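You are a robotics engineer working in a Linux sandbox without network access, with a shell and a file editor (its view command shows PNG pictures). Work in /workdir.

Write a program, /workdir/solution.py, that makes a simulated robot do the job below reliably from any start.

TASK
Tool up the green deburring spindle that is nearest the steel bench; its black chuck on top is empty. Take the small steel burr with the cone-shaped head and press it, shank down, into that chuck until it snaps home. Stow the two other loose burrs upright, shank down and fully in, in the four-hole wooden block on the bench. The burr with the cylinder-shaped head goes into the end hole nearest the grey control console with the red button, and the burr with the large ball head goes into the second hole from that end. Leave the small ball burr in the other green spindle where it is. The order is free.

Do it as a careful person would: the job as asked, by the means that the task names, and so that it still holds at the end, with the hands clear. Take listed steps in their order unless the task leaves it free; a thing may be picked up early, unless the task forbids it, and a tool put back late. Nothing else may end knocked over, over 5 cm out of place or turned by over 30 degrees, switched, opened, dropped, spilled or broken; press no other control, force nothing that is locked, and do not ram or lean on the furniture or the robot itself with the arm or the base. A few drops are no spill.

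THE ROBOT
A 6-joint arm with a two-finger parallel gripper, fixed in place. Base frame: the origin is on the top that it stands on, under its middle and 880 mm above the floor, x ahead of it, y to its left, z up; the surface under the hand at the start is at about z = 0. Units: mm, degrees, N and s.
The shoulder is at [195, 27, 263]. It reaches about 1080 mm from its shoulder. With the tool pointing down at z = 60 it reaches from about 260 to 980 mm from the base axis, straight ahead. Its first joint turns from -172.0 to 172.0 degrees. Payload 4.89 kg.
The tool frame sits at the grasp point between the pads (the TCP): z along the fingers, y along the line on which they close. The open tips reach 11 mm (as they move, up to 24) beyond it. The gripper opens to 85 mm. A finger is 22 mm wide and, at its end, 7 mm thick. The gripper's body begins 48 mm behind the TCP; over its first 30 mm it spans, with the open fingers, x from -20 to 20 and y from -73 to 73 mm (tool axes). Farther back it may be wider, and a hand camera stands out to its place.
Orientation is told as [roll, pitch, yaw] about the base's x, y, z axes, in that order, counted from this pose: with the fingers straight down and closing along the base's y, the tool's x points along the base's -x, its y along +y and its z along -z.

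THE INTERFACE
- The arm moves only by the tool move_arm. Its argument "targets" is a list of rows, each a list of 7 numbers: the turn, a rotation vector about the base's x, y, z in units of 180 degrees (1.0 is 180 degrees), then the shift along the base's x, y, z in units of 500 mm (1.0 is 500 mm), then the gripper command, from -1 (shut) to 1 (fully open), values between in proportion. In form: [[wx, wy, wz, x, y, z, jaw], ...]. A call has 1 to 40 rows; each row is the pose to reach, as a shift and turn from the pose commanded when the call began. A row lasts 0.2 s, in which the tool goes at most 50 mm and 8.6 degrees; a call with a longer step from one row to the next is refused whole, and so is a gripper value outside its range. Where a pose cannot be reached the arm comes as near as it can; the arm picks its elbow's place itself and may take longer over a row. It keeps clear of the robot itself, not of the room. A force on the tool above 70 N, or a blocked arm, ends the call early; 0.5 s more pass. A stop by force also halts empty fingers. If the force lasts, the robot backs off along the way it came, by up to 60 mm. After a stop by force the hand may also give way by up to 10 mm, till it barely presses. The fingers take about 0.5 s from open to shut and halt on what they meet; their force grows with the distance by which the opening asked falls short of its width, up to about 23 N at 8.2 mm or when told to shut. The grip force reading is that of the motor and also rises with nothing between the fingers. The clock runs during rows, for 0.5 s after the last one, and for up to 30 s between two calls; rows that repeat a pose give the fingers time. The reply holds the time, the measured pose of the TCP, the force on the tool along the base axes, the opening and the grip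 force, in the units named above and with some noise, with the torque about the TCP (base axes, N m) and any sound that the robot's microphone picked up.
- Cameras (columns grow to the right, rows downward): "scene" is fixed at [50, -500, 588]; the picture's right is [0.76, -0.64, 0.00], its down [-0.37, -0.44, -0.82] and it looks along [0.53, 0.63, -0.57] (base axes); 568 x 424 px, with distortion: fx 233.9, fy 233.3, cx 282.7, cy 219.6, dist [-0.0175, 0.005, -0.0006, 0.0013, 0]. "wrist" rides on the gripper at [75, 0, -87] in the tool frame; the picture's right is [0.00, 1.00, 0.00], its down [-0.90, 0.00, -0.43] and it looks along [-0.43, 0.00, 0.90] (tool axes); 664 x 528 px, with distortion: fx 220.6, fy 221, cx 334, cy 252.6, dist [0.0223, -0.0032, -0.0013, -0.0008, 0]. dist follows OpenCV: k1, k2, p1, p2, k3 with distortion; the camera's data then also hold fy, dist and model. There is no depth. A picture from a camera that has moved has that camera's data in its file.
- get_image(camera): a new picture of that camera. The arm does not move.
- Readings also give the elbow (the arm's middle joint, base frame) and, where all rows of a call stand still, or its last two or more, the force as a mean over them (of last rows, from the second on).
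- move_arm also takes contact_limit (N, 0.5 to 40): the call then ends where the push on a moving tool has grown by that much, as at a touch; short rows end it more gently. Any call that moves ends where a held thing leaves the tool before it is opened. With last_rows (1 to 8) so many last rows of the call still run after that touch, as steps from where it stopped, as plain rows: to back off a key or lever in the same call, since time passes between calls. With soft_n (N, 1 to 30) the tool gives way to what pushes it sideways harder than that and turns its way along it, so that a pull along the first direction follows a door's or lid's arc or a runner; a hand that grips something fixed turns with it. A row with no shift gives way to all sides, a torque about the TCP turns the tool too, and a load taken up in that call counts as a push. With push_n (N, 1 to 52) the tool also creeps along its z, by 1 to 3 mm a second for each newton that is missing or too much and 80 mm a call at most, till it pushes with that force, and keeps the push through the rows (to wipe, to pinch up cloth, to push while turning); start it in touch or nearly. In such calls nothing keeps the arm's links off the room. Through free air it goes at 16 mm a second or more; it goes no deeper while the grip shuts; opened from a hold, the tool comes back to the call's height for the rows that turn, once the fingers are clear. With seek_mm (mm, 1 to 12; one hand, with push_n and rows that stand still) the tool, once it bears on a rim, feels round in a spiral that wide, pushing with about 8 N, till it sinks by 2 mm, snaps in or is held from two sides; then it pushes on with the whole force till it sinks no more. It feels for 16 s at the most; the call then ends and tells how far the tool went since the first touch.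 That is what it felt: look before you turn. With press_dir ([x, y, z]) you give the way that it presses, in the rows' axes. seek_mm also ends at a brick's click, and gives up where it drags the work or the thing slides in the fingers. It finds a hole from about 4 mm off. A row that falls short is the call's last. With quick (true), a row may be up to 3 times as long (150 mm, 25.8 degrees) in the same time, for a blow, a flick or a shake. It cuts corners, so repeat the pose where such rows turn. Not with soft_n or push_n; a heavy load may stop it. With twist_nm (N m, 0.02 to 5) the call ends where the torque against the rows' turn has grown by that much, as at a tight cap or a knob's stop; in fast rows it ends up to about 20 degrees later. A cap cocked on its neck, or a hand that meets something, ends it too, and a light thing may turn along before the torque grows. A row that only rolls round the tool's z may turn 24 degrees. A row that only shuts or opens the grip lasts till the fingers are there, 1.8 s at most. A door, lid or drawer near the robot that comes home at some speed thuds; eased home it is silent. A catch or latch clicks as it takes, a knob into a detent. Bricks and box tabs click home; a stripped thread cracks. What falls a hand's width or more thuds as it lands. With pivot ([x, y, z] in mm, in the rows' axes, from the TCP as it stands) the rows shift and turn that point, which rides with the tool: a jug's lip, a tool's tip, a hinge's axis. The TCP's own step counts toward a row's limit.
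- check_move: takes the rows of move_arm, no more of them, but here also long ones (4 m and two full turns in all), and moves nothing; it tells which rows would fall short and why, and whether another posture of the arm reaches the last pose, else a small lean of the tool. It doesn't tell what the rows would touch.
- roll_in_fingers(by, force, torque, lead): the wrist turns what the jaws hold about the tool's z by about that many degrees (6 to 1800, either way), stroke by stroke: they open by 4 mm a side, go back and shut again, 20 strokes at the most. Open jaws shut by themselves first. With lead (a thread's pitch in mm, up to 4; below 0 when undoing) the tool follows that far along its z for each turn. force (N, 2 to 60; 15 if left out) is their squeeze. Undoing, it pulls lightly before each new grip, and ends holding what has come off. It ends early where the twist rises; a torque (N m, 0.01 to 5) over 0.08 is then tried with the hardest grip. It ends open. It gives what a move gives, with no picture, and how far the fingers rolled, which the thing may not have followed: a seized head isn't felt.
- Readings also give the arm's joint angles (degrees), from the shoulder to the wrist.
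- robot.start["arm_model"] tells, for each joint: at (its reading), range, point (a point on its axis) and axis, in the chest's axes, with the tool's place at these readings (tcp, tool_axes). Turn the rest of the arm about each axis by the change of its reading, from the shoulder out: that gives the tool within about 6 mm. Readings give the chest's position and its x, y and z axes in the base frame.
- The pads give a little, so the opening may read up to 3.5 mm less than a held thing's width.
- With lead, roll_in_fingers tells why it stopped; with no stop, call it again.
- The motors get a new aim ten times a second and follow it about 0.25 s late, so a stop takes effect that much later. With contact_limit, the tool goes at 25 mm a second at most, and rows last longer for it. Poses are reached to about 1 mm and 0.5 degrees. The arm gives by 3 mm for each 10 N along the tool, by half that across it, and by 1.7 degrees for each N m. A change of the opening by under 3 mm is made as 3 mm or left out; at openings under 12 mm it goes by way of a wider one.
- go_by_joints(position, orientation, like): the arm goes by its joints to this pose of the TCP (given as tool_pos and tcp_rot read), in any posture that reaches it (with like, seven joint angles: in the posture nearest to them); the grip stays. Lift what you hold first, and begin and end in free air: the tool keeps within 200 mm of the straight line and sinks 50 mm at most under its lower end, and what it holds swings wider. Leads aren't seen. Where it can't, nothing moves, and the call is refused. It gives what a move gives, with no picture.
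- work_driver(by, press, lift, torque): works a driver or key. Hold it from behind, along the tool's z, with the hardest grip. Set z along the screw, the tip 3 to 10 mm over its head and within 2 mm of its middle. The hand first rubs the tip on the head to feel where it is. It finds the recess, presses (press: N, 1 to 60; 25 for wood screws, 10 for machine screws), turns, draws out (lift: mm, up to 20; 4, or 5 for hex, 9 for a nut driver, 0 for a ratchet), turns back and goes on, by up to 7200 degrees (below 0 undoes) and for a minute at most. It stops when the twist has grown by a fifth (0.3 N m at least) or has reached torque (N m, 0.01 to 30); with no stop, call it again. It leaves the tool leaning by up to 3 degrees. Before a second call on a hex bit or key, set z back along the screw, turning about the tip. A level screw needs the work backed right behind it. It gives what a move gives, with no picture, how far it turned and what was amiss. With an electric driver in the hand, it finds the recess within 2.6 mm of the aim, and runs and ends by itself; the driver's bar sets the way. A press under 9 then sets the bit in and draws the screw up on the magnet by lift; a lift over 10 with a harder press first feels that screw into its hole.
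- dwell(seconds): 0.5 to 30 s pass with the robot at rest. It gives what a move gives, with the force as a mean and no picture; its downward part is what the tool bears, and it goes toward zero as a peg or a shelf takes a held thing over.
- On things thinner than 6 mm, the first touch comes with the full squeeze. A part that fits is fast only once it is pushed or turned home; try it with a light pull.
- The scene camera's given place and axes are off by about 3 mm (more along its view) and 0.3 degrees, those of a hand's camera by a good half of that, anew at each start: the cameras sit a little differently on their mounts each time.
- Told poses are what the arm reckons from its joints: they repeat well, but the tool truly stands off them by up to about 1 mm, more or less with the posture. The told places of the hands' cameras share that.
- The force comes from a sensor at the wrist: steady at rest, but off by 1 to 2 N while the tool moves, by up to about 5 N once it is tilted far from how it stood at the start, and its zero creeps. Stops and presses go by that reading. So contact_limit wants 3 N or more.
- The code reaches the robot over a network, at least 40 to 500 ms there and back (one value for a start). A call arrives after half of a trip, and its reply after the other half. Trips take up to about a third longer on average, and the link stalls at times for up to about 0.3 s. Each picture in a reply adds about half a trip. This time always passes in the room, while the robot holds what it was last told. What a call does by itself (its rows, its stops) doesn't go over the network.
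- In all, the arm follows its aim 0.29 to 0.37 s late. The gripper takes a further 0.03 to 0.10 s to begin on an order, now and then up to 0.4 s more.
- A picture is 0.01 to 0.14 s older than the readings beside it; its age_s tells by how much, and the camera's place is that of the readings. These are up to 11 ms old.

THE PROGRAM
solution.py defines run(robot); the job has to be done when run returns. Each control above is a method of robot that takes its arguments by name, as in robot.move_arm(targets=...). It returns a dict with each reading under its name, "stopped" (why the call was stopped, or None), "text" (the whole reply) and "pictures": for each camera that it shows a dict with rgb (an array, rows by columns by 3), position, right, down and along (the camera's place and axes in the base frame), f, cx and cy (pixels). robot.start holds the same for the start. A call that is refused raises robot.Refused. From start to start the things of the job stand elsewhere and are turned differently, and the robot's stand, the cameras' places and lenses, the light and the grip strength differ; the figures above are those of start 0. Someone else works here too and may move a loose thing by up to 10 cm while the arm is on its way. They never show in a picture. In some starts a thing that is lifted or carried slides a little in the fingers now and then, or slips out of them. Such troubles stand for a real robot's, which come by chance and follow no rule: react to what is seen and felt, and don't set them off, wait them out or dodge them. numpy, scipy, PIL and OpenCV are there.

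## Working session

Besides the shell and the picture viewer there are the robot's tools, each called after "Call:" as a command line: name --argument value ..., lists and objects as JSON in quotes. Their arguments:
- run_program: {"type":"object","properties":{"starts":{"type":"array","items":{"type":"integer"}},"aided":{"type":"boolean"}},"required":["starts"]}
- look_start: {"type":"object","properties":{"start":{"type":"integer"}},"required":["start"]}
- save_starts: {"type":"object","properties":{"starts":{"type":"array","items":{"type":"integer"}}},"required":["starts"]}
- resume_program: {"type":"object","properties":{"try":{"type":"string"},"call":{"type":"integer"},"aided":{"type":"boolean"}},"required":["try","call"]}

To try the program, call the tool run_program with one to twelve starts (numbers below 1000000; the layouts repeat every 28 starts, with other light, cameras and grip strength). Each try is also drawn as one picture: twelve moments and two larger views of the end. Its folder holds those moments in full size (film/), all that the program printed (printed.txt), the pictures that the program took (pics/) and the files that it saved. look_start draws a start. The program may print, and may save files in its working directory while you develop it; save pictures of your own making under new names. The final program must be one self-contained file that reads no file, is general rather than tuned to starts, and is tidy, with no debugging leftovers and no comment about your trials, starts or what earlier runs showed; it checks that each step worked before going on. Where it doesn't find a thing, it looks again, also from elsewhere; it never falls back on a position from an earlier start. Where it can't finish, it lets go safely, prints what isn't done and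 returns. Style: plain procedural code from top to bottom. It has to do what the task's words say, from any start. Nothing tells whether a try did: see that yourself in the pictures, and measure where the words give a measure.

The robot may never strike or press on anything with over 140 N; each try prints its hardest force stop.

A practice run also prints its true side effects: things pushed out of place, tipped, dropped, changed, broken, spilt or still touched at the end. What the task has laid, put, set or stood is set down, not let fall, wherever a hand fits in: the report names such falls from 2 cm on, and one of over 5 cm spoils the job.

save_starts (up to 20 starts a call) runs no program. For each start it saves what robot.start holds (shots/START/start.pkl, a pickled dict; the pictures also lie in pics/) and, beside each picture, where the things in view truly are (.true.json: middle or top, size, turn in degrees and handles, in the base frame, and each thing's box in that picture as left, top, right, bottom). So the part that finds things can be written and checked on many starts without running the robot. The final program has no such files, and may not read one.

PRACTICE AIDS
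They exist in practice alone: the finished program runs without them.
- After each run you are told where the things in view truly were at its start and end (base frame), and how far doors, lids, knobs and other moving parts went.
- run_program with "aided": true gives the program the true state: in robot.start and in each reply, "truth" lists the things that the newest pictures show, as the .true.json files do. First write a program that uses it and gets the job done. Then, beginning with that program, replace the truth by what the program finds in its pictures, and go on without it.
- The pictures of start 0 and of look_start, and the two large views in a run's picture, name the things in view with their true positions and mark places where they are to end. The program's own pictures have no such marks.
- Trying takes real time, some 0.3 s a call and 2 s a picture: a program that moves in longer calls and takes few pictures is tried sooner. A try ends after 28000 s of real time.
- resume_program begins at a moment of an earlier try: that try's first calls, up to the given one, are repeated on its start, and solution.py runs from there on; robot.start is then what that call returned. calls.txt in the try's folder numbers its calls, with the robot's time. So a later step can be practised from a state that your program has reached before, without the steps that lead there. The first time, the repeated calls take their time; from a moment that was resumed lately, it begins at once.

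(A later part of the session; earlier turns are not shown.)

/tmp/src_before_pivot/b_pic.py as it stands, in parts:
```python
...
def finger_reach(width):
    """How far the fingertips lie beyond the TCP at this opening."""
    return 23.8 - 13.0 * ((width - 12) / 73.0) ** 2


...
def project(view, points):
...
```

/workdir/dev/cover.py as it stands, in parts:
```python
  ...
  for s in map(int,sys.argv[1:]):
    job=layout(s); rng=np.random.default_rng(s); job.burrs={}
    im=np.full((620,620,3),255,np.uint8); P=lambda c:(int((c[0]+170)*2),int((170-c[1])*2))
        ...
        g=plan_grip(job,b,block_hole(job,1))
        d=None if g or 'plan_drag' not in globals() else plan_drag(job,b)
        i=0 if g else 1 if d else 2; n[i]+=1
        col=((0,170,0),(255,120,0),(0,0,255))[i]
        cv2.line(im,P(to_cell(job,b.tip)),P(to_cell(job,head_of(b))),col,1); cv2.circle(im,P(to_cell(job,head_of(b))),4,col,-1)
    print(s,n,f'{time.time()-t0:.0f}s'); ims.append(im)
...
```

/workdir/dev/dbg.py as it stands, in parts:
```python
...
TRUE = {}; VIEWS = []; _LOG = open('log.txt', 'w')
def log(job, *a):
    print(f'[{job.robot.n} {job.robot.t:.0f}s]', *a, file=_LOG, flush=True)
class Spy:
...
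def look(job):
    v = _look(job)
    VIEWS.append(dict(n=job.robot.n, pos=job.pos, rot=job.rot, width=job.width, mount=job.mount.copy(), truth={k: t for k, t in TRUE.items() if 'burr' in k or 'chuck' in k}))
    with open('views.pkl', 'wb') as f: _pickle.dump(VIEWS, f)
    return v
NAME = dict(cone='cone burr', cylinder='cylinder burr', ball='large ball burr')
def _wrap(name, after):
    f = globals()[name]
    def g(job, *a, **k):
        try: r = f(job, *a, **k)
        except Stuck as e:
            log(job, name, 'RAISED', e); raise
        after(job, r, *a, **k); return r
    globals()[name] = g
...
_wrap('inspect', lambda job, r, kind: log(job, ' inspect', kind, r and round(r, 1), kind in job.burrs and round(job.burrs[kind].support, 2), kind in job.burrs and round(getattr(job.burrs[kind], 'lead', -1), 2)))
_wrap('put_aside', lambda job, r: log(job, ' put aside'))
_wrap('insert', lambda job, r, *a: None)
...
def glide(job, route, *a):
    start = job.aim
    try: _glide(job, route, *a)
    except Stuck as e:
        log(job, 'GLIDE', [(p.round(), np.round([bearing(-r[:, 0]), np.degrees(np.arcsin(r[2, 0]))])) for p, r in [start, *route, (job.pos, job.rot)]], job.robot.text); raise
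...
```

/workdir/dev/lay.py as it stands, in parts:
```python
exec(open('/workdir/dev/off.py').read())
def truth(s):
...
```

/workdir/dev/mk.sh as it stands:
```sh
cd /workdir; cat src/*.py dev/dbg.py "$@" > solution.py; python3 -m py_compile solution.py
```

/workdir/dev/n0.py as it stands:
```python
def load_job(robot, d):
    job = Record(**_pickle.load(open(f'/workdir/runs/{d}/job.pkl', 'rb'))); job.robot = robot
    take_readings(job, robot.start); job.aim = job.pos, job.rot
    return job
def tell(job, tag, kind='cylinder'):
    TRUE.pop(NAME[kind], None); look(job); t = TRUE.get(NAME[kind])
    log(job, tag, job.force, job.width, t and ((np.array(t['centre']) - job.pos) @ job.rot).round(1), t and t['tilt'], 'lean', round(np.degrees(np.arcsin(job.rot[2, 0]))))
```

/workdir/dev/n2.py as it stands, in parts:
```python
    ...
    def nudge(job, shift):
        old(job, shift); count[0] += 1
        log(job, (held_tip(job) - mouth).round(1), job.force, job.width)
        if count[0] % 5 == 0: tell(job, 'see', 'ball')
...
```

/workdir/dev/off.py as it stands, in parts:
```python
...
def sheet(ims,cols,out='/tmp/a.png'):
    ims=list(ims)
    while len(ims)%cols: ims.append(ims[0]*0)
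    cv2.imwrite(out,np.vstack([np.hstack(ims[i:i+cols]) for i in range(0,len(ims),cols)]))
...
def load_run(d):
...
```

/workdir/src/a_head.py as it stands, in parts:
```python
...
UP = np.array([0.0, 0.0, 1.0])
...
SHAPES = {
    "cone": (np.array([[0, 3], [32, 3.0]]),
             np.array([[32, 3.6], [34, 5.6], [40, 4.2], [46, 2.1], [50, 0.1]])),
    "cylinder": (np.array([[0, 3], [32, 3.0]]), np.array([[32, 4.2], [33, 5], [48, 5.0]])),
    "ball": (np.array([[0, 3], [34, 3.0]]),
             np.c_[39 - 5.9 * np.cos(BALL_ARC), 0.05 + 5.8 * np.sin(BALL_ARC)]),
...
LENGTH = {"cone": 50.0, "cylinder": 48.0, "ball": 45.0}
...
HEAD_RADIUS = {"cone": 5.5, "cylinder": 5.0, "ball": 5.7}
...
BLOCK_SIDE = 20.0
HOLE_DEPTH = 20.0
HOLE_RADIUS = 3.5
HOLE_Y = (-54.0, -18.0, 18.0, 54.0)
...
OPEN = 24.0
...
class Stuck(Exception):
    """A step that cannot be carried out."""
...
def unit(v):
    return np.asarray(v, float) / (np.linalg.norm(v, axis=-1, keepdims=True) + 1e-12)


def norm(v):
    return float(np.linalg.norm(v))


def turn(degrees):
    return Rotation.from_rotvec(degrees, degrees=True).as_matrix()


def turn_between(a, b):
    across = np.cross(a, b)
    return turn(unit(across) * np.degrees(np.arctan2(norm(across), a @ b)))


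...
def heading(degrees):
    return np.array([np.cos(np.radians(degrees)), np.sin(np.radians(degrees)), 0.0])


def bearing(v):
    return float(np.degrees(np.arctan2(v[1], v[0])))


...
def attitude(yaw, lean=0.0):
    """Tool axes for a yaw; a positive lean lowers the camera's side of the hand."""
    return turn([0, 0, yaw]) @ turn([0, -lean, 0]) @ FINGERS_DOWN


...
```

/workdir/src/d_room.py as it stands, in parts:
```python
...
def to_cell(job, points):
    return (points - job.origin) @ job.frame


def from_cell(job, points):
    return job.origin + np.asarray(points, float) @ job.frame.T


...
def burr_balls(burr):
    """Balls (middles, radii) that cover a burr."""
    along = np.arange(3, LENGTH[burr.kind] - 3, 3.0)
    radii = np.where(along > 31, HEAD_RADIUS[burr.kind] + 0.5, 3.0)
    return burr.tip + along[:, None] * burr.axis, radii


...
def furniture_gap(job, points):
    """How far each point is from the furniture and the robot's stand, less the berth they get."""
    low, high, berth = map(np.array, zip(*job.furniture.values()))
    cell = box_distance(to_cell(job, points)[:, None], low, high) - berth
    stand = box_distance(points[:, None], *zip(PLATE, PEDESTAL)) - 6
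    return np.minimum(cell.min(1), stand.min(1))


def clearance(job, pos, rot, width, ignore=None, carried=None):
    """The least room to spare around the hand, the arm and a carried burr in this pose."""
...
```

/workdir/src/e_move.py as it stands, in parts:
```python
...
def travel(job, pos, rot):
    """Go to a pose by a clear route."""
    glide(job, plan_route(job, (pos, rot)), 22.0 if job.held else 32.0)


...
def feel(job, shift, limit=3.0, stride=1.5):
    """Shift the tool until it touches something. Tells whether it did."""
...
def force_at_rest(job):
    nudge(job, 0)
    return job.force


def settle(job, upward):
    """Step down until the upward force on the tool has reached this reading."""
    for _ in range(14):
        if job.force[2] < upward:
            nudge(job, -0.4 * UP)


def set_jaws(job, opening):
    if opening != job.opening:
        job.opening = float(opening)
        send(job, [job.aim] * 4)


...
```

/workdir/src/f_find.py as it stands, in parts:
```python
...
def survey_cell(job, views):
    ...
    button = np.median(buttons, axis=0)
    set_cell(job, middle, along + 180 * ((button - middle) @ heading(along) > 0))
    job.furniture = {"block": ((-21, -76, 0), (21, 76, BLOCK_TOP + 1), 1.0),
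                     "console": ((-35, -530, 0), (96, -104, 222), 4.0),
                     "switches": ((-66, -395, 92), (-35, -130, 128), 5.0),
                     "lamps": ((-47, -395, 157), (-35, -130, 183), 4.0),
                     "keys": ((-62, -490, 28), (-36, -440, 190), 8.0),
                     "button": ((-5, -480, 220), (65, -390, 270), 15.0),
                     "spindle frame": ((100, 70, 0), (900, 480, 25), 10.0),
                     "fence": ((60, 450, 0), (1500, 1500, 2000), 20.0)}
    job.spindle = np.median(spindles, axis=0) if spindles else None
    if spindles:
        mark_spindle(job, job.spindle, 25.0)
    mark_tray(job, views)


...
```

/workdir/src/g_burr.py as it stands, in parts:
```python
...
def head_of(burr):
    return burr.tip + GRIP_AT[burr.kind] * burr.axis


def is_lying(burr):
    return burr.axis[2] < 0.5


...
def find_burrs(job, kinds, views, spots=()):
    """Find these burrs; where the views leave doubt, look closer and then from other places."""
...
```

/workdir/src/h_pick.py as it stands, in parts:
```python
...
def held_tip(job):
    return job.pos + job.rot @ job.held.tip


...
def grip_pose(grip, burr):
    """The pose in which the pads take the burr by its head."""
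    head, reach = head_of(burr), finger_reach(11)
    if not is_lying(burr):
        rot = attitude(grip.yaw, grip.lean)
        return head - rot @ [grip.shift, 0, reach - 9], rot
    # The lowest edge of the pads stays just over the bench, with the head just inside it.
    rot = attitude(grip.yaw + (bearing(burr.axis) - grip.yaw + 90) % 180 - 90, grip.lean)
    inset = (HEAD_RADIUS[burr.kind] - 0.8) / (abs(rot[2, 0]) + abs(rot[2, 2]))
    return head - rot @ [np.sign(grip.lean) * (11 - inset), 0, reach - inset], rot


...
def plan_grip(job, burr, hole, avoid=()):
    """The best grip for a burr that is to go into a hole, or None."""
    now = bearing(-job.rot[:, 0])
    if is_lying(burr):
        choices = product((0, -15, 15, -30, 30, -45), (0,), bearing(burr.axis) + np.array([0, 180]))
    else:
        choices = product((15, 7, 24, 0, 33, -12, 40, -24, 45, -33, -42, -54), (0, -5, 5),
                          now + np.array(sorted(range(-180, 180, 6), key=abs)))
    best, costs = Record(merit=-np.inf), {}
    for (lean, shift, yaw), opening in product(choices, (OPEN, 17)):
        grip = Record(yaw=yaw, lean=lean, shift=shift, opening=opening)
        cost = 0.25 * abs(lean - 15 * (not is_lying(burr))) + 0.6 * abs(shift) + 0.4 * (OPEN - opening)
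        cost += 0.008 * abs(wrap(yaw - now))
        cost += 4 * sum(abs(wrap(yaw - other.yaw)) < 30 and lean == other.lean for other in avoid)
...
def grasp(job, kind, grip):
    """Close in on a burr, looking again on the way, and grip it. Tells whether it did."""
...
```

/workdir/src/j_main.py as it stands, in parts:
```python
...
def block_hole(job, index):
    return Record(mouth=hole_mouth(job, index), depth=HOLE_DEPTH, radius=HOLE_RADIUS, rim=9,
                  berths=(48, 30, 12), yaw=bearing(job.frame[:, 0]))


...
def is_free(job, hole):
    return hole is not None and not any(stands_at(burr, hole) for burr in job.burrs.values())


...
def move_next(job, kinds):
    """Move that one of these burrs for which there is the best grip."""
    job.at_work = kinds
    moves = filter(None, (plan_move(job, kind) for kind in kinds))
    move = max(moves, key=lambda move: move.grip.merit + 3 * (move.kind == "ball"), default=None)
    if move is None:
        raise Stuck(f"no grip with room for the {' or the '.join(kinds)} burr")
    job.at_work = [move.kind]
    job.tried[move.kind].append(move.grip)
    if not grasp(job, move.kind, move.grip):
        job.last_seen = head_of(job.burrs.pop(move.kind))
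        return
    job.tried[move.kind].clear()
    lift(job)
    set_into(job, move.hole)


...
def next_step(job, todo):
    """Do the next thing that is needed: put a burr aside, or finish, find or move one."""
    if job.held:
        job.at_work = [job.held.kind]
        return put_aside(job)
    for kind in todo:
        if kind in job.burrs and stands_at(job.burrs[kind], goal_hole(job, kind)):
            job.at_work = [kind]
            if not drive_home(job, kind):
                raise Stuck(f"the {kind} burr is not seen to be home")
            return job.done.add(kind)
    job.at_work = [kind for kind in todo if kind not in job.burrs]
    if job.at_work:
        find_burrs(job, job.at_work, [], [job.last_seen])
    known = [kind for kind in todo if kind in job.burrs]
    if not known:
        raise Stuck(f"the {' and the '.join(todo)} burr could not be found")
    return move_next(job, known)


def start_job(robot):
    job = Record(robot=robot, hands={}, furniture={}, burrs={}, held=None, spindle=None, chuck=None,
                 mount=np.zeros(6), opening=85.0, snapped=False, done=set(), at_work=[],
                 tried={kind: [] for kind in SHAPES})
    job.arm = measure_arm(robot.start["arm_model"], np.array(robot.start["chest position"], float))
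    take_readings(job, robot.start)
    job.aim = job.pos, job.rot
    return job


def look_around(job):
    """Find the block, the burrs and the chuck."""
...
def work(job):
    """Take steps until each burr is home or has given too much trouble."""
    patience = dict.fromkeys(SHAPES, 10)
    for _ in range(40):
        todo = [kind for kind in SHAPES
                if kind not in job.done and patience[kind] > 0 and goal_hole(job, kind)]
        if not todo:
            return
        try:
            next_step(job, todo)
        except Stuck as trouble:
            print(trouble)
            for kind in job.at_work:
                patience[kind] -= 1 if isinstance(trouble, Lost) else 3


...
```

View /tmp/a.png

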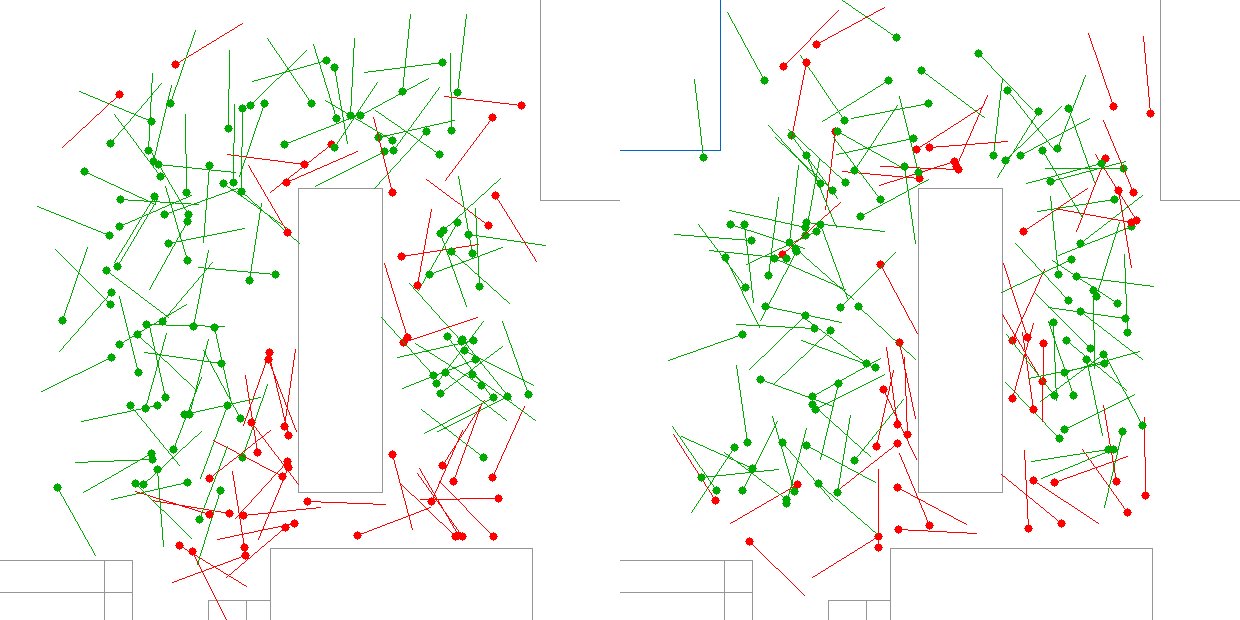

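```bash
cd /workdir && cat > src/h_rake.py <<'EOF'
# ---------------------------------------------------------------- raking a lying burr into the open

def shifted(burr, shift):
    return Record(kind=burr.kind, tip=burr.tip + shift, axis=burr.axis, floor=burr.floor)


def burr_gap(job, burr):
    """How far a lying burr is from the furniture, the bench's edge and the other burrs."""
    spots, sizes = burr_balls(burr)
    gaps = [(furniture_gap(job, spots) - sizes).min(), BENCH_EDGE - 14 - to_cell(job, spots)[:, 0].max()]
    gaps += [np.linalg.norm(spots[:, None] - burr_balls(other)[0], axis=2).min() - 14
             for kind, other in job.burrs.items() if kind != burr.kind]
    return min(gaps)


def grip_room(job, burr):
    """The room of the roomiest among the plain grips of a lying burr."""
    grips = [Record(yaw=bearing(burr.axis) + swing, lean=lean, shift=0)
             for swing in (0, 180) for lean in (0, -15, 15)]
    return max(clearance(job, *grip_pose(grip, burr), OPEN, burr.kind) for grip in grips)


def rake_poses(burr, way):
    """Poses of the shut fingers that move a burr this way, and whether they bear on its top.

    Lengthwise it is dragged under the fingers' end; sideways it is pushed from behind its neck.
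    """
    along = unit(burr.axis * [1, 1, 0])
    across = np.cross(UP, along)
    on_top = abs(way @ along) > 0.96
    if on_top:
        tops = [burr.tip + 18 * burr.axis + 3 * UP, head_of(burr) + HEAD_RADIUS[burr.kind] * UP,
                burr.tip + 6 * burr.axis + 3 * UP]
        spots = [(top, aside) for aside in (0, 0.35, -0.35, 0.7, -0.7) for top in tops]
    else:
        neck = (burr.tip + 27 * burr.axis) * [1, 1, 0]
        spots = [(neck - np.sign(way @ across) * back * across, 0) for back in (9, 14, 20)]
    for tilt, (spot, aside), swing in product((0, 12, -12, 22, -22, 33, -33, 45, -45), spots,
                                              (0, 90, 180, 270)):
        rot = turn(tilt * (across if on_top else along)) @ attitude(bearing(along) + swing)
        corner = -np.sign(rot[2, :2].round(2)) + aside * (across @ rot)[:2]
        yield (spot - rot @ np.r_[corner * (11, 7), finger_reach(0)], rot), on_top


def plan_rake(job, burr):
    """The stroke that gives a lying burr the most room for a grip, or None."""
    least, strokes = min(burr_gap(job, burr), 2) - 0.4, []
    for degrees in (*(bearing(job.frame[:, 0]) + np.arange(0, 360, 15)),
                    bearing(burr.axis), bearing(-burr.axis)):
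        for length in range(5, 170, 5):
            moved = shifted(burr, length * heading(degrees))
            if burr_gap(job, moved) < least:
                break
            if length % 15 == 10:
                strokes.append((min(grip_room(job, moved), 12) - 0.05 * length, length, degrees))
    now, barred = grip_room(job, burr), set()
    for merit, length, degrees in sorted(strokes, reverse=True):
        if merit > now and degrees not in barred:
            shift = length * heading(degrees)
            for (pos, rot), on_top in rake_poses(burr, heading(degrees)):
                if clearance(job, pos, rot, 0, burr.kind if on_top else None) > -1 and all(
                        clearance(job, pos + step, rot, 0, burr.kind) > -1
                        for step in (10 * UP, 10 * UP - 25 * rot[:, 2], *np.linspace(shift, 0, 6))):
                    return Record(pos=pos, rot=rot, shift=shift)
            barred.add(degrees)
    return None


def rake(job, kind):
    """Move a burr that lies where it cannot be gripped."""
    stroke = plan_rake(job, job.burrs[kind]) if is_lying(job.burrs[kind]) else None
    if stroke is None:
        raise Stuck(f"no room to take the {kind} burr")
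    set_jaws(job, 0)
    over = stroke.pos + 10 * UP
    travel(job, over - 25 * stroke.rot[:, 2], stroke.rot)
    glide(job, [(over, stroke.rot)], 10.0)
    job.last_seen = head_of(job.burrs.pop(kind))
    start = job.pos
    if feel(job, -15 * UP, 3.0, 1.0):
        feel(job, stroke.shift, 12.0, 3.0)
    job.last_seen = job.last_seen + (job.pos - start) * [1, 1, 0]
    glide(job, [(job.aim[0] + 12 * UP, stroke.rot)], 6.0)


EOF
python3 - <<'EOF'
import re
p='/workdir/src/a_head.py'; s=open(p).read()
s=s.replace("HOLE_DEPTH = 20.0\n","BENCH_EDGE = 100.0\nHOLE_DEPTH = 20.0\n"); open(p,'w').write(s)
p='/workdir/src/f_find.py'; s=open(p).read()
s=s.replace('"spindle frame": ((100, 70, 0), (900, 480, 25), 10.0)','"spindle frame": ((BENCH_EDGE, 70, 0), (900, 480, 25), 4.0)'); open(p,'w').write(s)
p='/workdir/src/h_pick.py'; s=open(p).read()
s=s.replace("""    return head - rot @ [np.sign(grip.lean) * (11 - inset), 0, reach - inset], rot""","""    return head - rot @ [np.sign(grip.lean) * (11 - inset) + grip.shift, 0, reach - inset], rot""")
s=s.replace("""        choices = product((0, -15, 15, -30, 30, -45), (0,), bearing(burr.axis) + np.array([0, 180]))
""","""        choices = [(lean, shift, bearing(burr.axis) + swing) for swing in (0, 180)
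                   for lean, shift in ((0, 0), (0, -5), (0, 5), (-15, 0), (15, 0), (-30, 0), (30, 0),
                                       (-45, 0))]
""")
open(p,'w').write(s)
EOF
sed -i "s/'plan_drag' not in globals() else plan_drag/'plan_rake' not in globals() else plan_rake/; s/^    job=layout(s); rng/    job=layout(s); job.furniture['spindle frame']=((100,70,0),(900,480,25),4.); rng/" dev/cover.py
sed -i "s/^        cv2.line(im,P(to_cell(job,b.tip))/        if d: cv2.arrowedLine(im,P(to_cell(job,b.tip+27*b.axis)),P(to_cell(job,b.tip+27*b.axis+d.shift)),(200,200,200),1,tipLength=.05)\n&/" dev/cover.py
time python3 dev/cover.py 7 0
```

```text
7 [108, 32, 10] 128s
0 [106, 35, 9] 118s
real	4m7.477s
user	4m4.327s
sys	0m0.229s
```

View /tmp/a.png

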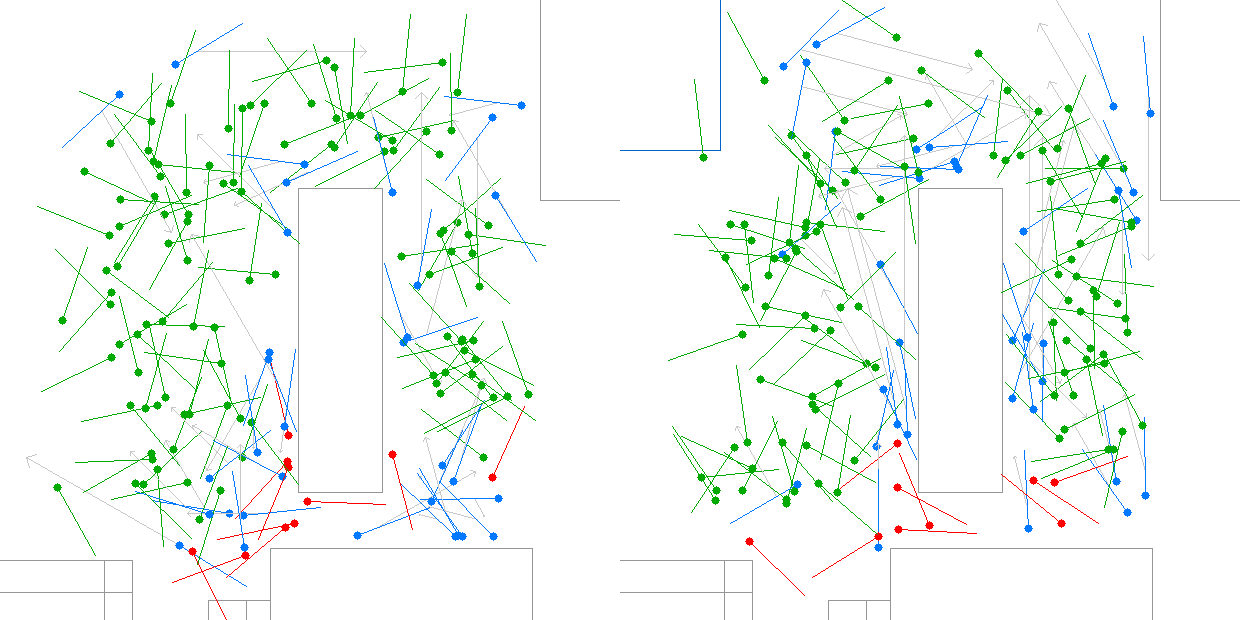

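```bash
cd /workdir && python3 - <<'EOF'
p='/workdir/src/h_rake.py'; s=open(p).read()
old=s[s.index("    for tilt, (spot, aside), swing in product("):s.index("def plan_rake")]
new='''    for skew, tilt, (spot, aside), swing in product(
            (0, 35, -35), (0, 12, -12, 22, -22, 33, -33, 45, -45), spots, (0, 90, 180, 270)):
        rot = turn(tilt * heading(bearing(along) + 90 * on_top + skew)) @ attitude(bearing(along) + swing)
        corner = np.clip(aside * (across @ rot)[:2] - np.sign(rot[2, :2].round(2)), -1, 1)
        yield (spot - rot @ np.r_[corner * (11, 7), finger_reach(0)], rot), on_top


'''
s=s.replace(old,new)
s=s.replace('''    stroke = plan_rake(job, job.burrs[kind]) if is_lying(job.burrs[kind]) else None
''','''    job.at_work = [kind]
    job.patience[kind] -= 1
    job.tried[kind].clear()
    stroke = plan_rake(job, job.burrs[kind])
''')
open(p,'w').write(s)
p='/workdir/src/j_main.py'; s=open(p).read()
s=s.replace('''    if move is None:
        raise Stuck(f"no grip with room for the {' or the '.join(kinds)} burr")
''','''    for kind in [move.kind] if move else kinds:
        if is_lying(job.burrs[kind]) and (move is None or len(job.tried[kind]) > 1):
            return rake(job, kind)
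    if move is None:
        raise Stuck(f"no grip with room for the {' or the '.join(kinds)} burr")
''')
s=s.replace("tried={kind: [] for kind in SHAPES})","tried={kind: [] for kind in SHAPES}, patience=dict.fromkeys(SHAPES, 15))")
s=s.replace("    patience = dict.fromkeys(SHAPES, 10)\n","").replace("and patience[kind] > 0","and job.patience[kind] > 0").replace("                patience[kind] -= 1 if isinstance(trouble, Lost) else 3","                job.patience[kind] -= 1 if isinstance(trouble, Lost) else 4").replace("for _ in range(40):","for _ in range(60):")
open(p,'w').write(s)
p='/workdir/dev/dbg.py'; s=open(p).read()
s=s.replace("_wrap('put_aside'","""_wrap('plan_rake', lambda job, r, b: log(job, ' rake', to_cell(job, head_of(b)).round(), round(bearing(b.axis @ job.frame)), r and ((r.shift @ job.frame).round(), (r.rot[:, 2] @ job.frame).round(2), (r.rot[:, 0] @ job.frame).round(1))))
_wrap('rake', lambda job, r, k: log(job, ' raked', to_cell(job, job.last_seen).round()))
_wrap('put_aside'""")
open(p,'w').write(s)
EOF
cat > dev/stress.py <<'EOF'
class Got(Exception): pass
def set_into(job, hole): raise Got()
def told(job, kind):
    t = TRUE.get(NAME[kind])
    return t and (to_cell(job, np.array(t['centre'])).round(), t.get('tilt'))
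def drop_pose(job, rng, wide):
    for _ in range(300):
        tip = from_cell(job, [rng.uniform(-wide, wide), rng.uniform(-65, 85), rng.choice([42, 42, 42, 55, 80])])
        rot = turn([0, 0, rng.uniform(0, 360)]) @ job.rot
        if rng.random() < .7 and not is_lying(Record(axis=-job.held.axis)): rot = turn_between(rot @ job.held.axis, UP) @ rot
        pos = tip - rot @ job.held.tip
        if clearance(job, pos, rot, 24, carried=job.held) > 3: return pos, rot
def run(robot):
    robot = Spy(robot); job = start_job(robot); look_around(job)
    rng = np.random.default_rng(int(abs(job.origin[0] * 100)) % 9973)
    alive = ['ball', 'cylinder', 'cone']; drops = 0
    while alive and drops < DROPS:
        kind = alive[0]; job.patience[kind] = 10; got = False
        for step in range(8):
            if job.patience[kind] <= 0: break
            try:
                if kind not in job.burrs:
                    TRUE.pop(NAME[kind], None)
                    find_burrs(job, [kind], [], [job.last_seen]); b = job.burrs.get(kind)
                    log(job, 'FOUND', kind, b and (to_cell(job, b.tip + LENGTH[kind] / 2 * b.axis).round(), round(bearing(b.axis @ job.frame)), round(b.axis[2], 2)), 'true', told(job, kind))
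                    if not b: break
                job.chuck, keep = block_hole(job, 3), job.chuck
                job.chuck = block_hole(job, 2) if not is_free(job, job.chuck) else job.chuck
                try: move_next(job, [kind])
                finally: job.chuck = keep
            except Got: got = True; break
            except Stuck as e:
                log(job, 'stuck', e); job.patience[kind] -= 1 if isinstance(e, Lost) else 5
                if job.held: got = True; break
        if not got:
            log(job, 'GIVEUP', kind, told(job, kind)); alive.pop(0); job.burrs.pop(kind, None); continue
        try:
            travel(job, *drop_pose(job, rng, 55))
            job.last_seen = held_tip(job) * [1, 1, 0]; log(job, 'DROP', kind, to_cell(job, held_tip(job)).round()); job.held = None
            set_jaws(job, 24)
        except Lost: log(job, 'DROP (slip)')
        drops += 1; alive.append(alive.pop(0))
    log(job, 'END', drops)
DROPS = 12
EOF
cat > dev/ssum.sh <<'EOF'
n=${1:-$(ls /workdir/runs | tail -1 | cut -d_ -f1)}
for d in /workdir/runs/${n}_*; do echo "== $d"; grep -E "FOUND|GIVEUP|stuck|rake|!!|END|grasp.*False|DROP" $d/log.txt | sed -E "s/ +/ /g; s/^\[([0-9]+) [0-9]+s\]/\1/; s/\[ /[/g; s/ \]/]/g; s/array//g; s/np.float64//g; s/\.,//g; s/\.\]/]/g; s/[()]//g; s/ ,/,/g" | cut -c1-130; done
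EOF
sh dev/mk.sh dev/stress.py
```

```text
(no output)
```

Call:
run_program --starts '[2,5]' --aided true

```text
start 2: the program ran to its end; ended at 1073 s after 339 calls; force stops 0; side effects: burr cone tipped; picture: runs/039_start2/film.png
truly, at the start (base frame, mm): near spindle chuck middle [428.0, -44.0, 273.0], turned to 0.0 degrees (shut 0.0, open 360.0); cylinder burr middle [189.0, -300.0, 4.0], turned -90.0 degrees; fourth burr hole top [270.0, -369.0, 8.0], turned -90.0 degrees; large ball burr middle [114.0, -300.0, 23.0], turned -176.0 degrees; third burr hole top [270.0, -333.0, 8.0], turned -90.0 degrees; near spindle nose middle [428.0, -44.0, 204.0], turned to 0.0 degrees (shut -4.0, open 4.0)
truly, at the end (base frame, mm): near spindle chuck middle [428.0, -44.0, 273.0], turned to 0.0 degrees (shut 0.0, open 360.0); cylinder burr middle [255.0, -256.0, 32.0], turned 33.0 degrees; fourth burr hole top [270.0, -369.0, 8.0], turned -90.0 degrees; large ball burr middle [367.0, -257.0, 5.0], turned -156.0 degrees; third burr hole top [270.0, -333.0, 8.0], turned -90.0 degrees; cone burr middle [307.0, -297.0, 5.0], turned -40.0 degrees; near spindle switch middle [219.0, -465.0, 110.0], turned to 0.0 degrees (shut 0.0, open 80.0); far spindle switch middle [219.0, -540.0, 110.0], turned to 0.0 degrees (shut 0.0, open 80.0); near brush switch middle [219.0, -615.0, 110.0], turned to 0.0 degrees (shut 0.0, open 80.0); near spindle nose middle [428.0, -44.0, 204.0], turned to 0.0 degrees (shut -4.0, open 4.0); far brush switch middle [219.0, -690.0, 110.0], turned to 0.0 degrees (shut 0.0, open 80.0); far spindle air hose middle [573.0, -104.0, -93.0]; float air hose middle [575.0, -101.0, -102.0]; green parts tray middle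 [40.0, -625.0, 20.0], turned -91.0 degrees
truly, parts that move: near spindle chuck turns from 0 (shut) to 360 (open) degrees: 0 at the start, 0 to 0 on the way, 0 at the end; near spindle nose turns from -4 (shut) to 4 (open) degrees: 0 at the start, 0 to 0 on the way, 0 at the end; near spindle switch turns from 0 (shut) to 80 (open) degrees: 0 at the start, 0 to 0 on the way, 0 at the end; far spindle switch turns from 0 (shut) to 80 (open) degrees: 0 at the start, 0 to 0 on the way, 0 at the end; near brush switch turns from 0 (shut) to 80 (open) degrees: 0 at the start, 0 to 0 on the way, 0 at the end; console emergency stop button slides from 0 (shut) to 6 (open) mm: 0 at the start, 0 to 0 on the way, 0 at the end; far brush switch turns from 0 (shut) to 80 (open) degrees: 0 at the start, 0 to 0 on the way, 0 at the end; far spindle chuck turns from 0 (shut) to 360 (open) degrees: 0 at the start, 0 to 0 on the way, 0 at the end

start 5: the program ran to its end; ended at 1093 s after 321 calls; force stops 0; side effects: none; picture: runs/039_start5/film.png
truly, at the start (base frame, mm): near spindle chuck middle [428.0, -94.0, 273.0], turned to 0.0 degrees (shut 0.0, open 360.0); cylinder burr middle [189.0, -350.0, 4.0], turned -90.0 degrees; fourth burr hole top [270.0, -419.0, 8.0], turned -90.0 degrees; large ball burr middle [110.0, -440.0, 23.0], turned 44.0 degrees; third burr hole top [270.0, -383.0, 8.0], turned -90.0 degrees; near spindle switch middle [219.0, -515.0, 110.0], turned to 0.0 degrees (shut 0.0, open 80.0); far spindle switch middle [219.0, -590.0, 110.0], turned to 0.0 degrees (shut 0.0, open 80.0); near spindle nose middle [428.0, -94.0, 204.0], turned to 0.0 degrees (shut -4.0, open 4.0); cone burr middle [270.0, -311.0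, 33.0], turned -90.0 degrees; near brush switch middle [219.0, -665.0, 110.0], turned to 0.0 degrees (shut 0.0, open 80.0)
truly, at the end (base frame, mm): near spindle chuck middle [428.0, -94.0, 273.0], turned to 0.0 degrees (shut 0.0, open 360.0); cylinder burr middle [287.0, -301.0, 31.0], turned -72.0 degrees; fourth burr hole top [270.0, -419.0, 8.0], turned -90.0 degrees; large ball burr middle [272.0, -389.0, 33.0], turned 174.0 degrees; third burr hole top [270.0, -383.0, 8.0], turned -90.0 degrees; cone burr middle [296.0, -322.0, 24.0], turned 120.0 degrees; near spindle nose middle [428.0, -94.0, 204.0], turned to 0.0 degrees (shut -4.0, open 4.0); far spindle air hose middle [573.0, -154.0, -93.0]; float air hose middle [575.0, -151.0, -102.0]; green parts tray middle [40.0, -675.0, 20.0], turned -91.0 degrees
truly, parts that move: near spindle chuck turns from 0 (shut) to 360 (open) degrees: 0 at the start, 0 to 0 on the way, 0 at the end; near spindle switch turns from 0 (shut) to 80 (open) degrees: 0 at the start, 0 to 0 on the way, 0 at the end; far spindle switch turns from 0 (shut) to 80 (open) degrees: 0 at the start, 0 to 0 on the way, 0 at the end; near spindle nose turns from -4 (shut) to 4 (open) degrees: 0 at the start, 0 to 0 on the way, 0 at the end; near brush switch turns from 0 (shut) to 80 (open) degrees: 0 at the start, 0 to 0 on the way, 0 at the end; console emergency stop button slides from 0 (shut) to 6 (open) mm: 0 at the start, 0 to 0 on the way, 0 at the end; far brush switch turns from 0 (shut) to 80 (open) degrees: 0 at the start, 0 to 0 on the way, 0 at the end; index button slides from 0 (shut) to 4 (open) mm: -0 at the start, -0 to -0 on the way, -0 at the end
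```

```bash
cd /workdir && sh dev/ssum.sh
```

```text
== /workdir/runs/039_start2
[35] !! stopped in row 20: the held thing left the tool; the commanded pose is now the measured one [] [0.4, -0.1, 1.1] [296.6, -2
35 DROP slip
[49] !! stopped in row 37: the held thing left the tool; the commanded pose is now the measured one [] [0.6, -0.4, -1.2] [239.6, -
49 DROP slip
61 DROP cone [-49. 19. 55]
102 FOUND ball None true [97 58 5], 86
102 GIVEUP ball [97 58 5], 86
130 FOUND cylinder [-60 19 4], 140, 0.06 true [-60 19 4], 87
147 DROP cylinder [15. 53. 80]
156 FOUND cone [-46 23 25], -151, 1.0 true [-46 23 25], 0
169 DROP cone [52. 82. 55]
178 FOUND cylinder [11 136 4], -97, 0.06 true [11 136 4], 87
192 DROP cylinder [-30. 80. 42]
202 FOUND cone [63 52 5], -88, 0.06 true [63 52 5], 86
217 DROP cone [50. 31. 42]
258 FOUND cylinder None true [-15 59 32], 83
258 GIVEUP cylinder [-15 59 32], 83
266 FOUND cone [55 49 5], 78, 0.06 true [54 48 5], 86
[280] !! stopped in row 11: the held thing left the tool; the commanded pose is now the measured one [] [-0.4, -0.7, 0.0] [334.0, 
280 DROP slip
287 FOUND cone [37 18 5], -128, 0.07 true [37 18 5], 86
287 rake [31. 11. 5] -128 [34 43 0], [0 0 -1], [0.6, 0.8, 0]
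293 raked [65. 54. 5]
339 FOUND cone None true [37 18 5], 86
339 GIVEUP cone [37 18 5], 86
339 END 8
== /workdir/runs/039_start5
39 DROP ball [-25. 77. 55]
54 DROP cylinder [3. 14. 42]
67 DROP cone [35. 43. 80]
75 FOUND ball [-26 77 23], -86, 1.0 true [-25 77 23], 0
87 DROP ball [4. -1. 42]
95 FOUND cylinder [-65 4 4], 8, 0.06 true [-64 4 4], 87
109 DROP cylinder [-42. 73. 80]
126 FOUND cone [35 42 25], 134, 1.0 true [36 42 25], 0
[138] !! stopped in row 6: the held thing left the tool; the commanded pose is now the measured one [] [0.3, 0.0, 0.2] [304.3, -32
138 DROP slip
185 FOUND ball None true [3 -24 33], 86
185 GIVEUP ball [3 -24 33], 86
192 FOUND cylinder [-73 41 5], -158, 0.05 true [-72 41 4], 87
[206] !! stopped in row 6: the held thing left the tool; the commanded pose is now the measured one [] [-0.9, 0.0, -1.4] [221.1, -
206 DROP slip
251 FOUND cone None true [27 44 24], 28
251 GIVEUP cone [27 44 24], 28
258 FOUND cylinder [-56 18 4], 10, 0.06 true [-55 17 4], 87
273 DROP cylinder [40. 62. 42]
321 FOUND cylinder None true [18 64 31], 82
321 GIVEUP cylinder [18 64 31], 82
321 END 8
```

```bash
cd /workdir && sed -n '/^\[28[0-9]/,$p' runs/039_start2/log.txt | cut -c1-170 | head -30; sed -n 286,296p runs/039_start2/calls.txt | cut -c1-200; grep -n -E "^\[(6[2-9]|7[0-9]) " runs/039_start2/log.txt | cut -c1-170
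cat > dev/t12.py <<'EOF'
exec(open('/workdir/dev/off.py').read())
# crops around a cell point: run x y z calls...
d=sys.argv[1]; job,V=load_run('/workdir/runs/'+d); c=np.array(list(map(float,sys.argv[2].split(','))))
lo,hi=int(sys.argv[3]),int(sys.argv[4]); ims=[]
for v in V:
    if lo<=v.meta['n']<=hi:
        p=project(v,from_cell(job,c)[None])[0]
        if not(0<p[0]<664 and 0<p[1]<400): continue
        k=3; M=np.array([[k,0,-(p[0]-50)*k],[0,k,-(p[1]-50)*k]],float)
        im=cv2.warpAffine((255*(v.rgb[:,:,::-1]/255.)**.8).astype(np.uint8),M,(100*k,100*k),flags=cv2.INTER_CUBIC)
        cv2.putText(im,str(v.meta['n']),(2,14),0,.5,(0,0,255)); ims.append(im)
sheet(ims[:12],4)
EOF
python3 dev/t12.py 039_start2 37,18,5 281 312
```

```text
[280] !! stopped in row 11: the held thing left the tool; the commanded pose is now the measured one [] [-0.4, -0.7, 0.0] [334.0, -273.4, 61.5] 0.0
[280 847s] GLIDE [(array([ 326., -258.,   44.]), array([-102.,    0.])), (array([ 353., -310.,  102.]), array([152.,   0.])), (array([ 334., -273.,   62.]), array([-134.,
[280 847s] DROP (slip)
[280 847s]   sight []
[287 863s]   sight ['con [31. 11.  5.] 0.72 0.09 1.1']
[287 863s] FOUND cone (array([37., 18.,  5.]), -128, np.float64(0.07)) true (array([37., 18.,  5.]), 86)
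[287 863s] move cone None
[287 863s]  rake [31. 11.  5.] -128 (array([34., 43.,  0.]), array([ 0.,  0., -1.]), array([0.6, 0.8, 0. ]))
[293 886s]  raked [65. 54.  5.]
[293 886s]   sight []
[300 903s]   sight []
[302 908s]   sight ['bal [-20. -36.   5.] 0.61 0.07 0.0']
[304 917s]   sight ['bal [-20. -36.   5.] 0.61 0.07 0.0', 'cyl [-109. -397.    6.] 0.47 0.03 0.0']
[306 925s]   sight ['bal [-20. -36.   5.] 0.60 0.05 0.8', 'con [30. 13.  6.] 0.42 0.07 0.0']
[309 939s]   sight ['bal [-20. -36.   6.] 0.51 0.05 0.8', 'con [31. 13.  6.] 0.45 0.11 0.0', 'bal [105.  52.   7.] 0.44 0.02 0.0']
[311 948s]   sight ['con [30. 13.  6.] 0.56 0.13 0.9', 'bal [-20. -36.   6.] 0.51 0.04 0.8', 'bal [105.  52.   7.] 0.48 0.01 0.9']
[311 948s]   sight ['con [30. 13.  6.] 0.56 0.13 0.9', 'bal [-20. -36.   6.] 0.51 0.04 0.8', 'bal [105.  52.   7.] 0.48 0.01 0.9']
[313 956s]   sight ['bal [106.  51.   6.] 0.59 0.07 0.8', 'cyl [32. 12.  6.] 0.52 0.03 0.9', 'bal [-20. -36.   6.] 0.45 0.01 0.8']
[315 962s]   sight ['bal [27.  9.  5.] 0.64 0.04 0.9', 'con [106.  56.   5.] 0.55 0.00 0.8', 'bal [-20. -36.   6.] 0.45 0.01 0.8']
[318 974s]   sight ['bal [104.  60.   6.] 0.65 0.01 0.9', 'cyl [25.  7.  5.] 0.62 0.21 0.9']
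[321 987s]   sight ['bal [104.  60.   6.] 0.65 0.01 0.9', 'cyl [25.  7.  5.] 0.62 0.21 0.9', 'cyl [102. 354.   6.] 0.44 0.07 0.0']
[321 987s]   sight ['bal [104.  60.   6.] 0.65 0.01 0.9', 'cyl [25.  7.  5.] 0.62 0.21 0.9', 'cyl [102. 354.   6.] 0.44 0.07 0.0']
[332 1050s]   sight []
[339 1073s]   sight ['bal [105.  50.   8.] 0.46 0.08 1.2']
[339 1073s] FOUND cone None true (array([37., 18.,  5.]), 86)
[339 1073s] GIVEUP cone (array([37., 18.,  5.]), 86)
[339 1073s] END 8
286 863.2 s move_arm
287 863.3 s get_image
288 869.7 s move_arm
289 874.2 s move_arm
290 876.2 s move_arm
291 879.3 s move_arm
292 883.9 s move_arm
293 885.6 s move_arm
294 887.7 s move_arm
295 889.9 s move_arm
296 890.0 s get_image
17:[62 140s]   sight []
18:[69 157s]   sight ['con [-46.  22.  34.] 0.83 0.31 1.3', 'cyl [-72.  31.   5.] 0.57 0.07 1.1']
19:[75 173s]   sight ['con [-46.  23.  34.] 0.86 0.35 1.3', 'cyl [-72.  31.   5.] 0.58 0.05 1.2', 'bal [-20.  73.   6.] 0.40 0.08 0.0']
20:[77 183s]   sight ['con [-46.  23.  34.] 0.86 0.34 1.3', 'cyl [-72.  29.   5.] 0.46 0.06 0.0', 'bal [-20.  73.   6.] 0.40 0.08 0.0']
21:[79 192s]   sight ['con [-46.  23.  34.] 0.86 0.34 1.3', 'cyl [-72.  29.   5.] 0.46 0.06 0.0', 'bal [-20.  73.   6.] 0.40 0.08 0.0']
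```

View /tmp/a.png

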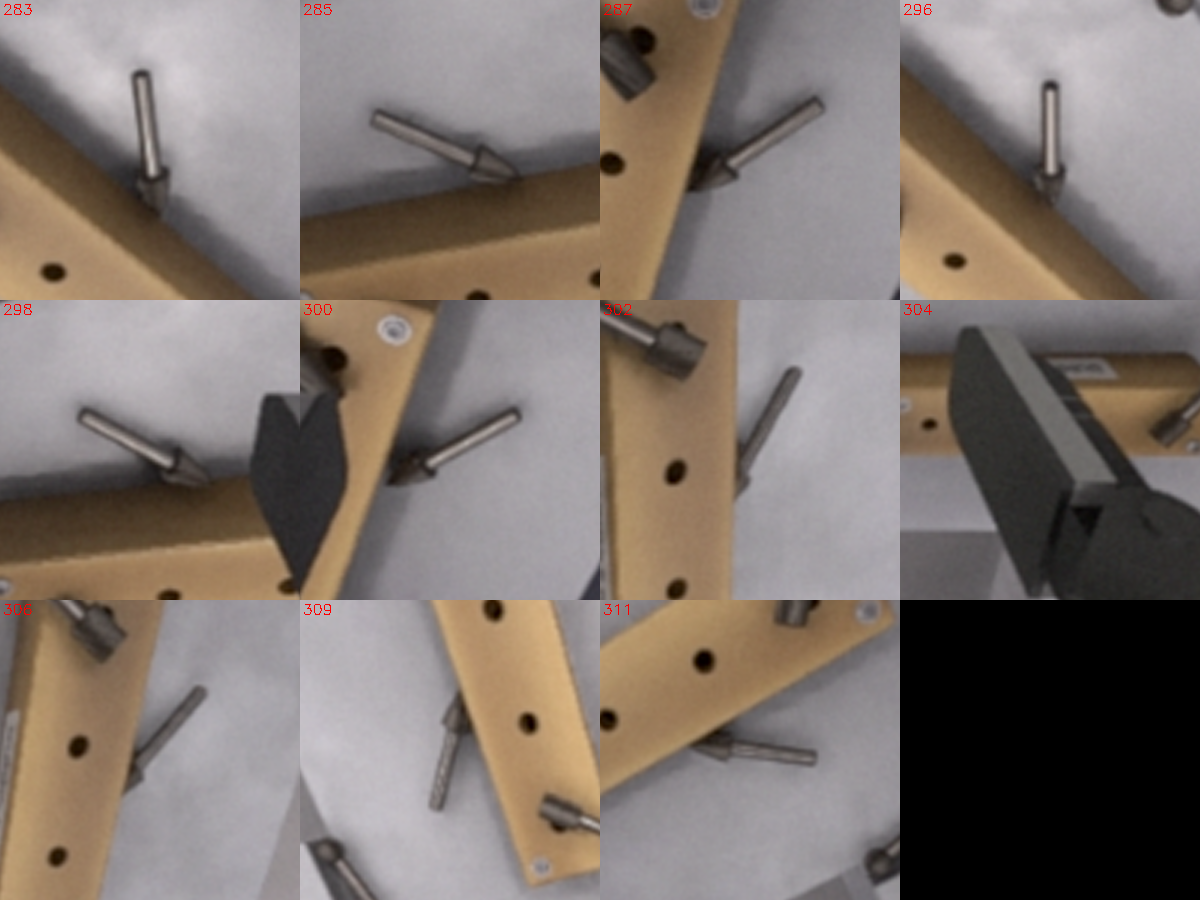

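```bash
cd /workdir && cat > dev/n3.py <<'EOF'
def run(robot):
    robot = Spy(robot); job = load_job(robot, '039_start2'); job.opening = 0; job.burrs = {}
    def see(tag):
        TRUE.pop('cone burr', None); look(job); t = TRUE.get('cone burr')
        log(job, tag, to_cell(job, job.pos + job.rot @ [0, 0, finger_reach(0)]).round(1), job.force, job.width, t and to_cell(job, np.array(t['centre'])).round(1))
    see('start'); way = job.frame @ unit([34, 43, 0]); p0 = job.aim[0]
    for f in (3, 6, 12):
        glide(job, [(p0, job.aim[1])], 8.)
        log(job, feel(job, -15 * UP, 3.0, 1.0), job.force); force_at_rest(job); see('touched')
        settle(job, f); see('pressed')
        for k in range(3):
            nudge(job, 2.5 * way); log(job, job.force)
        see('moved')
        glide(job, [(job.aim[0] + 12 * UP, job.aim[1])], 8.)
EOF
sh dev/mk.sh dev/n0.py dev/n3.py
```

```text
(no output)
```

Call:
resume_program --try "039_start2" --call 290 --aided true

```text
start 2: the program ran to its end; ended at 948 s after 57 calls; force stops 0; side effects: burr cone tipped; picture: runs/040_start2/film.png
truly, at the start (base frame, mm): near spindle chuck middle [428.0, -44.0, 273.0], turned to 0.0 degrees (shut 0.0, open 360.0); cylinder burr middle [189.0, -300.0, 4.0], turned -90.0 degrees; fourth burr hole top [270.0, -369.0, 8.0], turned -90.0 degrees; large ball burr middle [114.0, -300.0, 23.0], turned -176.0 degrees; third burr hole top [270.0, -333.0, 8.0], turned -90.0 degrees; near spindle nose middle [428.0, -44.0, 204.0], turned to 0.0 degrees (shut -4.0, open 4.0)
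truly, at the end (base frame, mm): near spindle chuck middle [428.0, -44.0, 273.0], turned to 0.0 degrees (shut 0.0, open 360.0); cylinder burr middle [255.0, -256.0, 32.0], turned 33.0 degrees; fourth burr hole top [270.0, -369.0, 8.0], turned -90.0 degrees; large ball burr middle [367.0, -257.0, 5.0], turned -156.0 degrees; third burr hole top [270.0, -333.0, 8.0], turned -90.0 degrees; cone burr middle [309.0, -295.0, 5.0], turned -41.0 degrees; near spindle switch middle [219.0, -465.0, 110.0], turned to 0.0 degrees (shut 0.0, open 80.0); far spindle switch middle [219.0, -540.0, 110.0], turned to 0.0 degrees (shut 0.0, open 80.0); near spindle nose middle [428.0, -44.0, 204.0], turned to 0.0 degrees (shut -4.0, open 4.0); far spindle air hose middle [573.0, -104.0, -93.0]; float air hose middle [575.0, -101.0, -102.0]; near brush switch middle [219.0, -615.0, 110.0], turned to 0.0 degrees (shut 0.0, open 80.0); far brush switch middle [219.0, -690.0, 110.0], turned to 0.0 degrees (shut 0.0, open 80.0); green parts tray middle [40.0, -625.0, 20.0], turned -91.0 degrees
truly, parts that move: near spindle chuck turns from 0 (shut) to 360 (open) degrees: 0 at the start, 0 to 0 on the way, 0 at the end; near spindle nose turns from -4 (shut) to 4 (open) degrees: 0 at the start, 0 to 0 on the way, 0 at the end; near spindle switch turns from 0 (shut) to 80 (open) degrees: 0 at the start, 0 to 0 on the way, 0 at the end; far spindle switch turns from 0 (shut) to 80 (open) degrees: 0 at the start, 0 to 0 on the way, 0 at the end; near brush switch turns from 0 (shut) to 80 (open) degrees: 0 at the start, 0 to 0 on the way, 0 at the end; console emergency stop button slides from 0 (shut) to 6 (open) mm: 0 at the start, 0 to 0 on the way, 0 at the end; far brush switch turns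 from 0 (shut) to 80 (open) degrees: 0 at the start, 0 to 0 on the way, 0 at the end; far spindle chuck turns from 0 (shut) to 360 (open) degrees: 0 at the start, 0 to 0 on the way, 0 at the end
```

```bash
cd /workdir && cat runs/040_start2/log.txt | cut -c1-170; cp runs/039_start2/job.pkl runs/040_start2/; ls runs/040_start2/pics | head -30; python3 -c "
import cv2,numpy as np,glob
fs=sorted(glob.glob('runs/040_start2/pics/*wrist.png'))[-10:]
f=lambda im: cv2.resize((255*(im[170:330,254:414]/255.)**.6).astype(np.uint8),None,fx=2.5,fy=2.5,interpolation=cv2.INTER_CUBIC)
cv2.imwrite('/tmp/a.png',np.hstack([f(cv2.imread(x)) for x in (fs[0],fs[1],fs[-1])]))"
```

```text
[1 876s] start [41.3 23.9 17. ] [ 0.5  0.4 -0.3] 0.0 [37.  17.9  5. ]
[3 880s] True [-0.8  0.2  0.4]
[5 882s] touched [41.3 24.   7.8] [-0.8  0.4  0.5] 0.0 [37.  17.9  5. ]
[11 889s] pressed [41.6 23.5  7.4] [-0.6  0.9  5.2] 0.0 [37.  17.9  5. ]
[12 890s] [-1.5 -0.9  4.5]
[13 892s] [-1.4 -1.8  4.7]
[14 893s] [-1.7 -1.4  3.8]
[15 893s] moved [45.6 28.6  7. ] [-1.7 -1.4  3.8] 0.0 [38.  17.9  5. ]
[18 900s] True [ 0.5 -0.3 -0.1]
[20 901s] touched [41.1 23.3  7.8] [ 0.5 -0.1 -0.4] 0.0 [38.  17.9  5. ]
[28 911s] pressed [40.9 23.3  7.3] [0.5 0.8 7.6] 0.0 [37.  17.9  5. ]
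[29 912s] [-1.7 -1.1  7.5]
[30 913s] [-1.8 -2.2  5.6]
[31 915s] [-1.9 -1.2  4.8]
[32 915s] moved [45.7 28.9  7. ] [-1.9 -1.2  4.8] 0.0 [38.  18.9  5. ]
[35 921s] True [0.2 0.4 0.6]
[37 923s] touched [41.7 23.8  7.8] [0.  0.5 0.5] 0.0 [38.  18.9  5. ]
[52 942s] pressed [41.5 23.   7.2] [ 0.8  1.5 14.5] 0.0 [38.  17.9  5. ]
[53 944s] [-2.8 -2.7 13.4]
[54 945s] [-2.6 -2.2 12.9]
[55 946s] [-2.6 -3.1 12.7]
[56 946s] moved [45.3 27.7  6.8] [-2.6 -3.1 12.7] 0.0 [39.  19.9  5. ]
338_wrist.json
338_wrist.png
343_wrist.json
343_wrist.png
349_wrist.json
349_wrist.png
353_wrist.json
353_wrist.png
358_wrist.json
358_wrist.png
366_wrist.json
366_wrist.png
370_wrist.json
370_wrist.png
375_wrist.json
375_wrist.png
391_wrist.json
391_wrist.png
395_wrist.json
395_wrist.png
```

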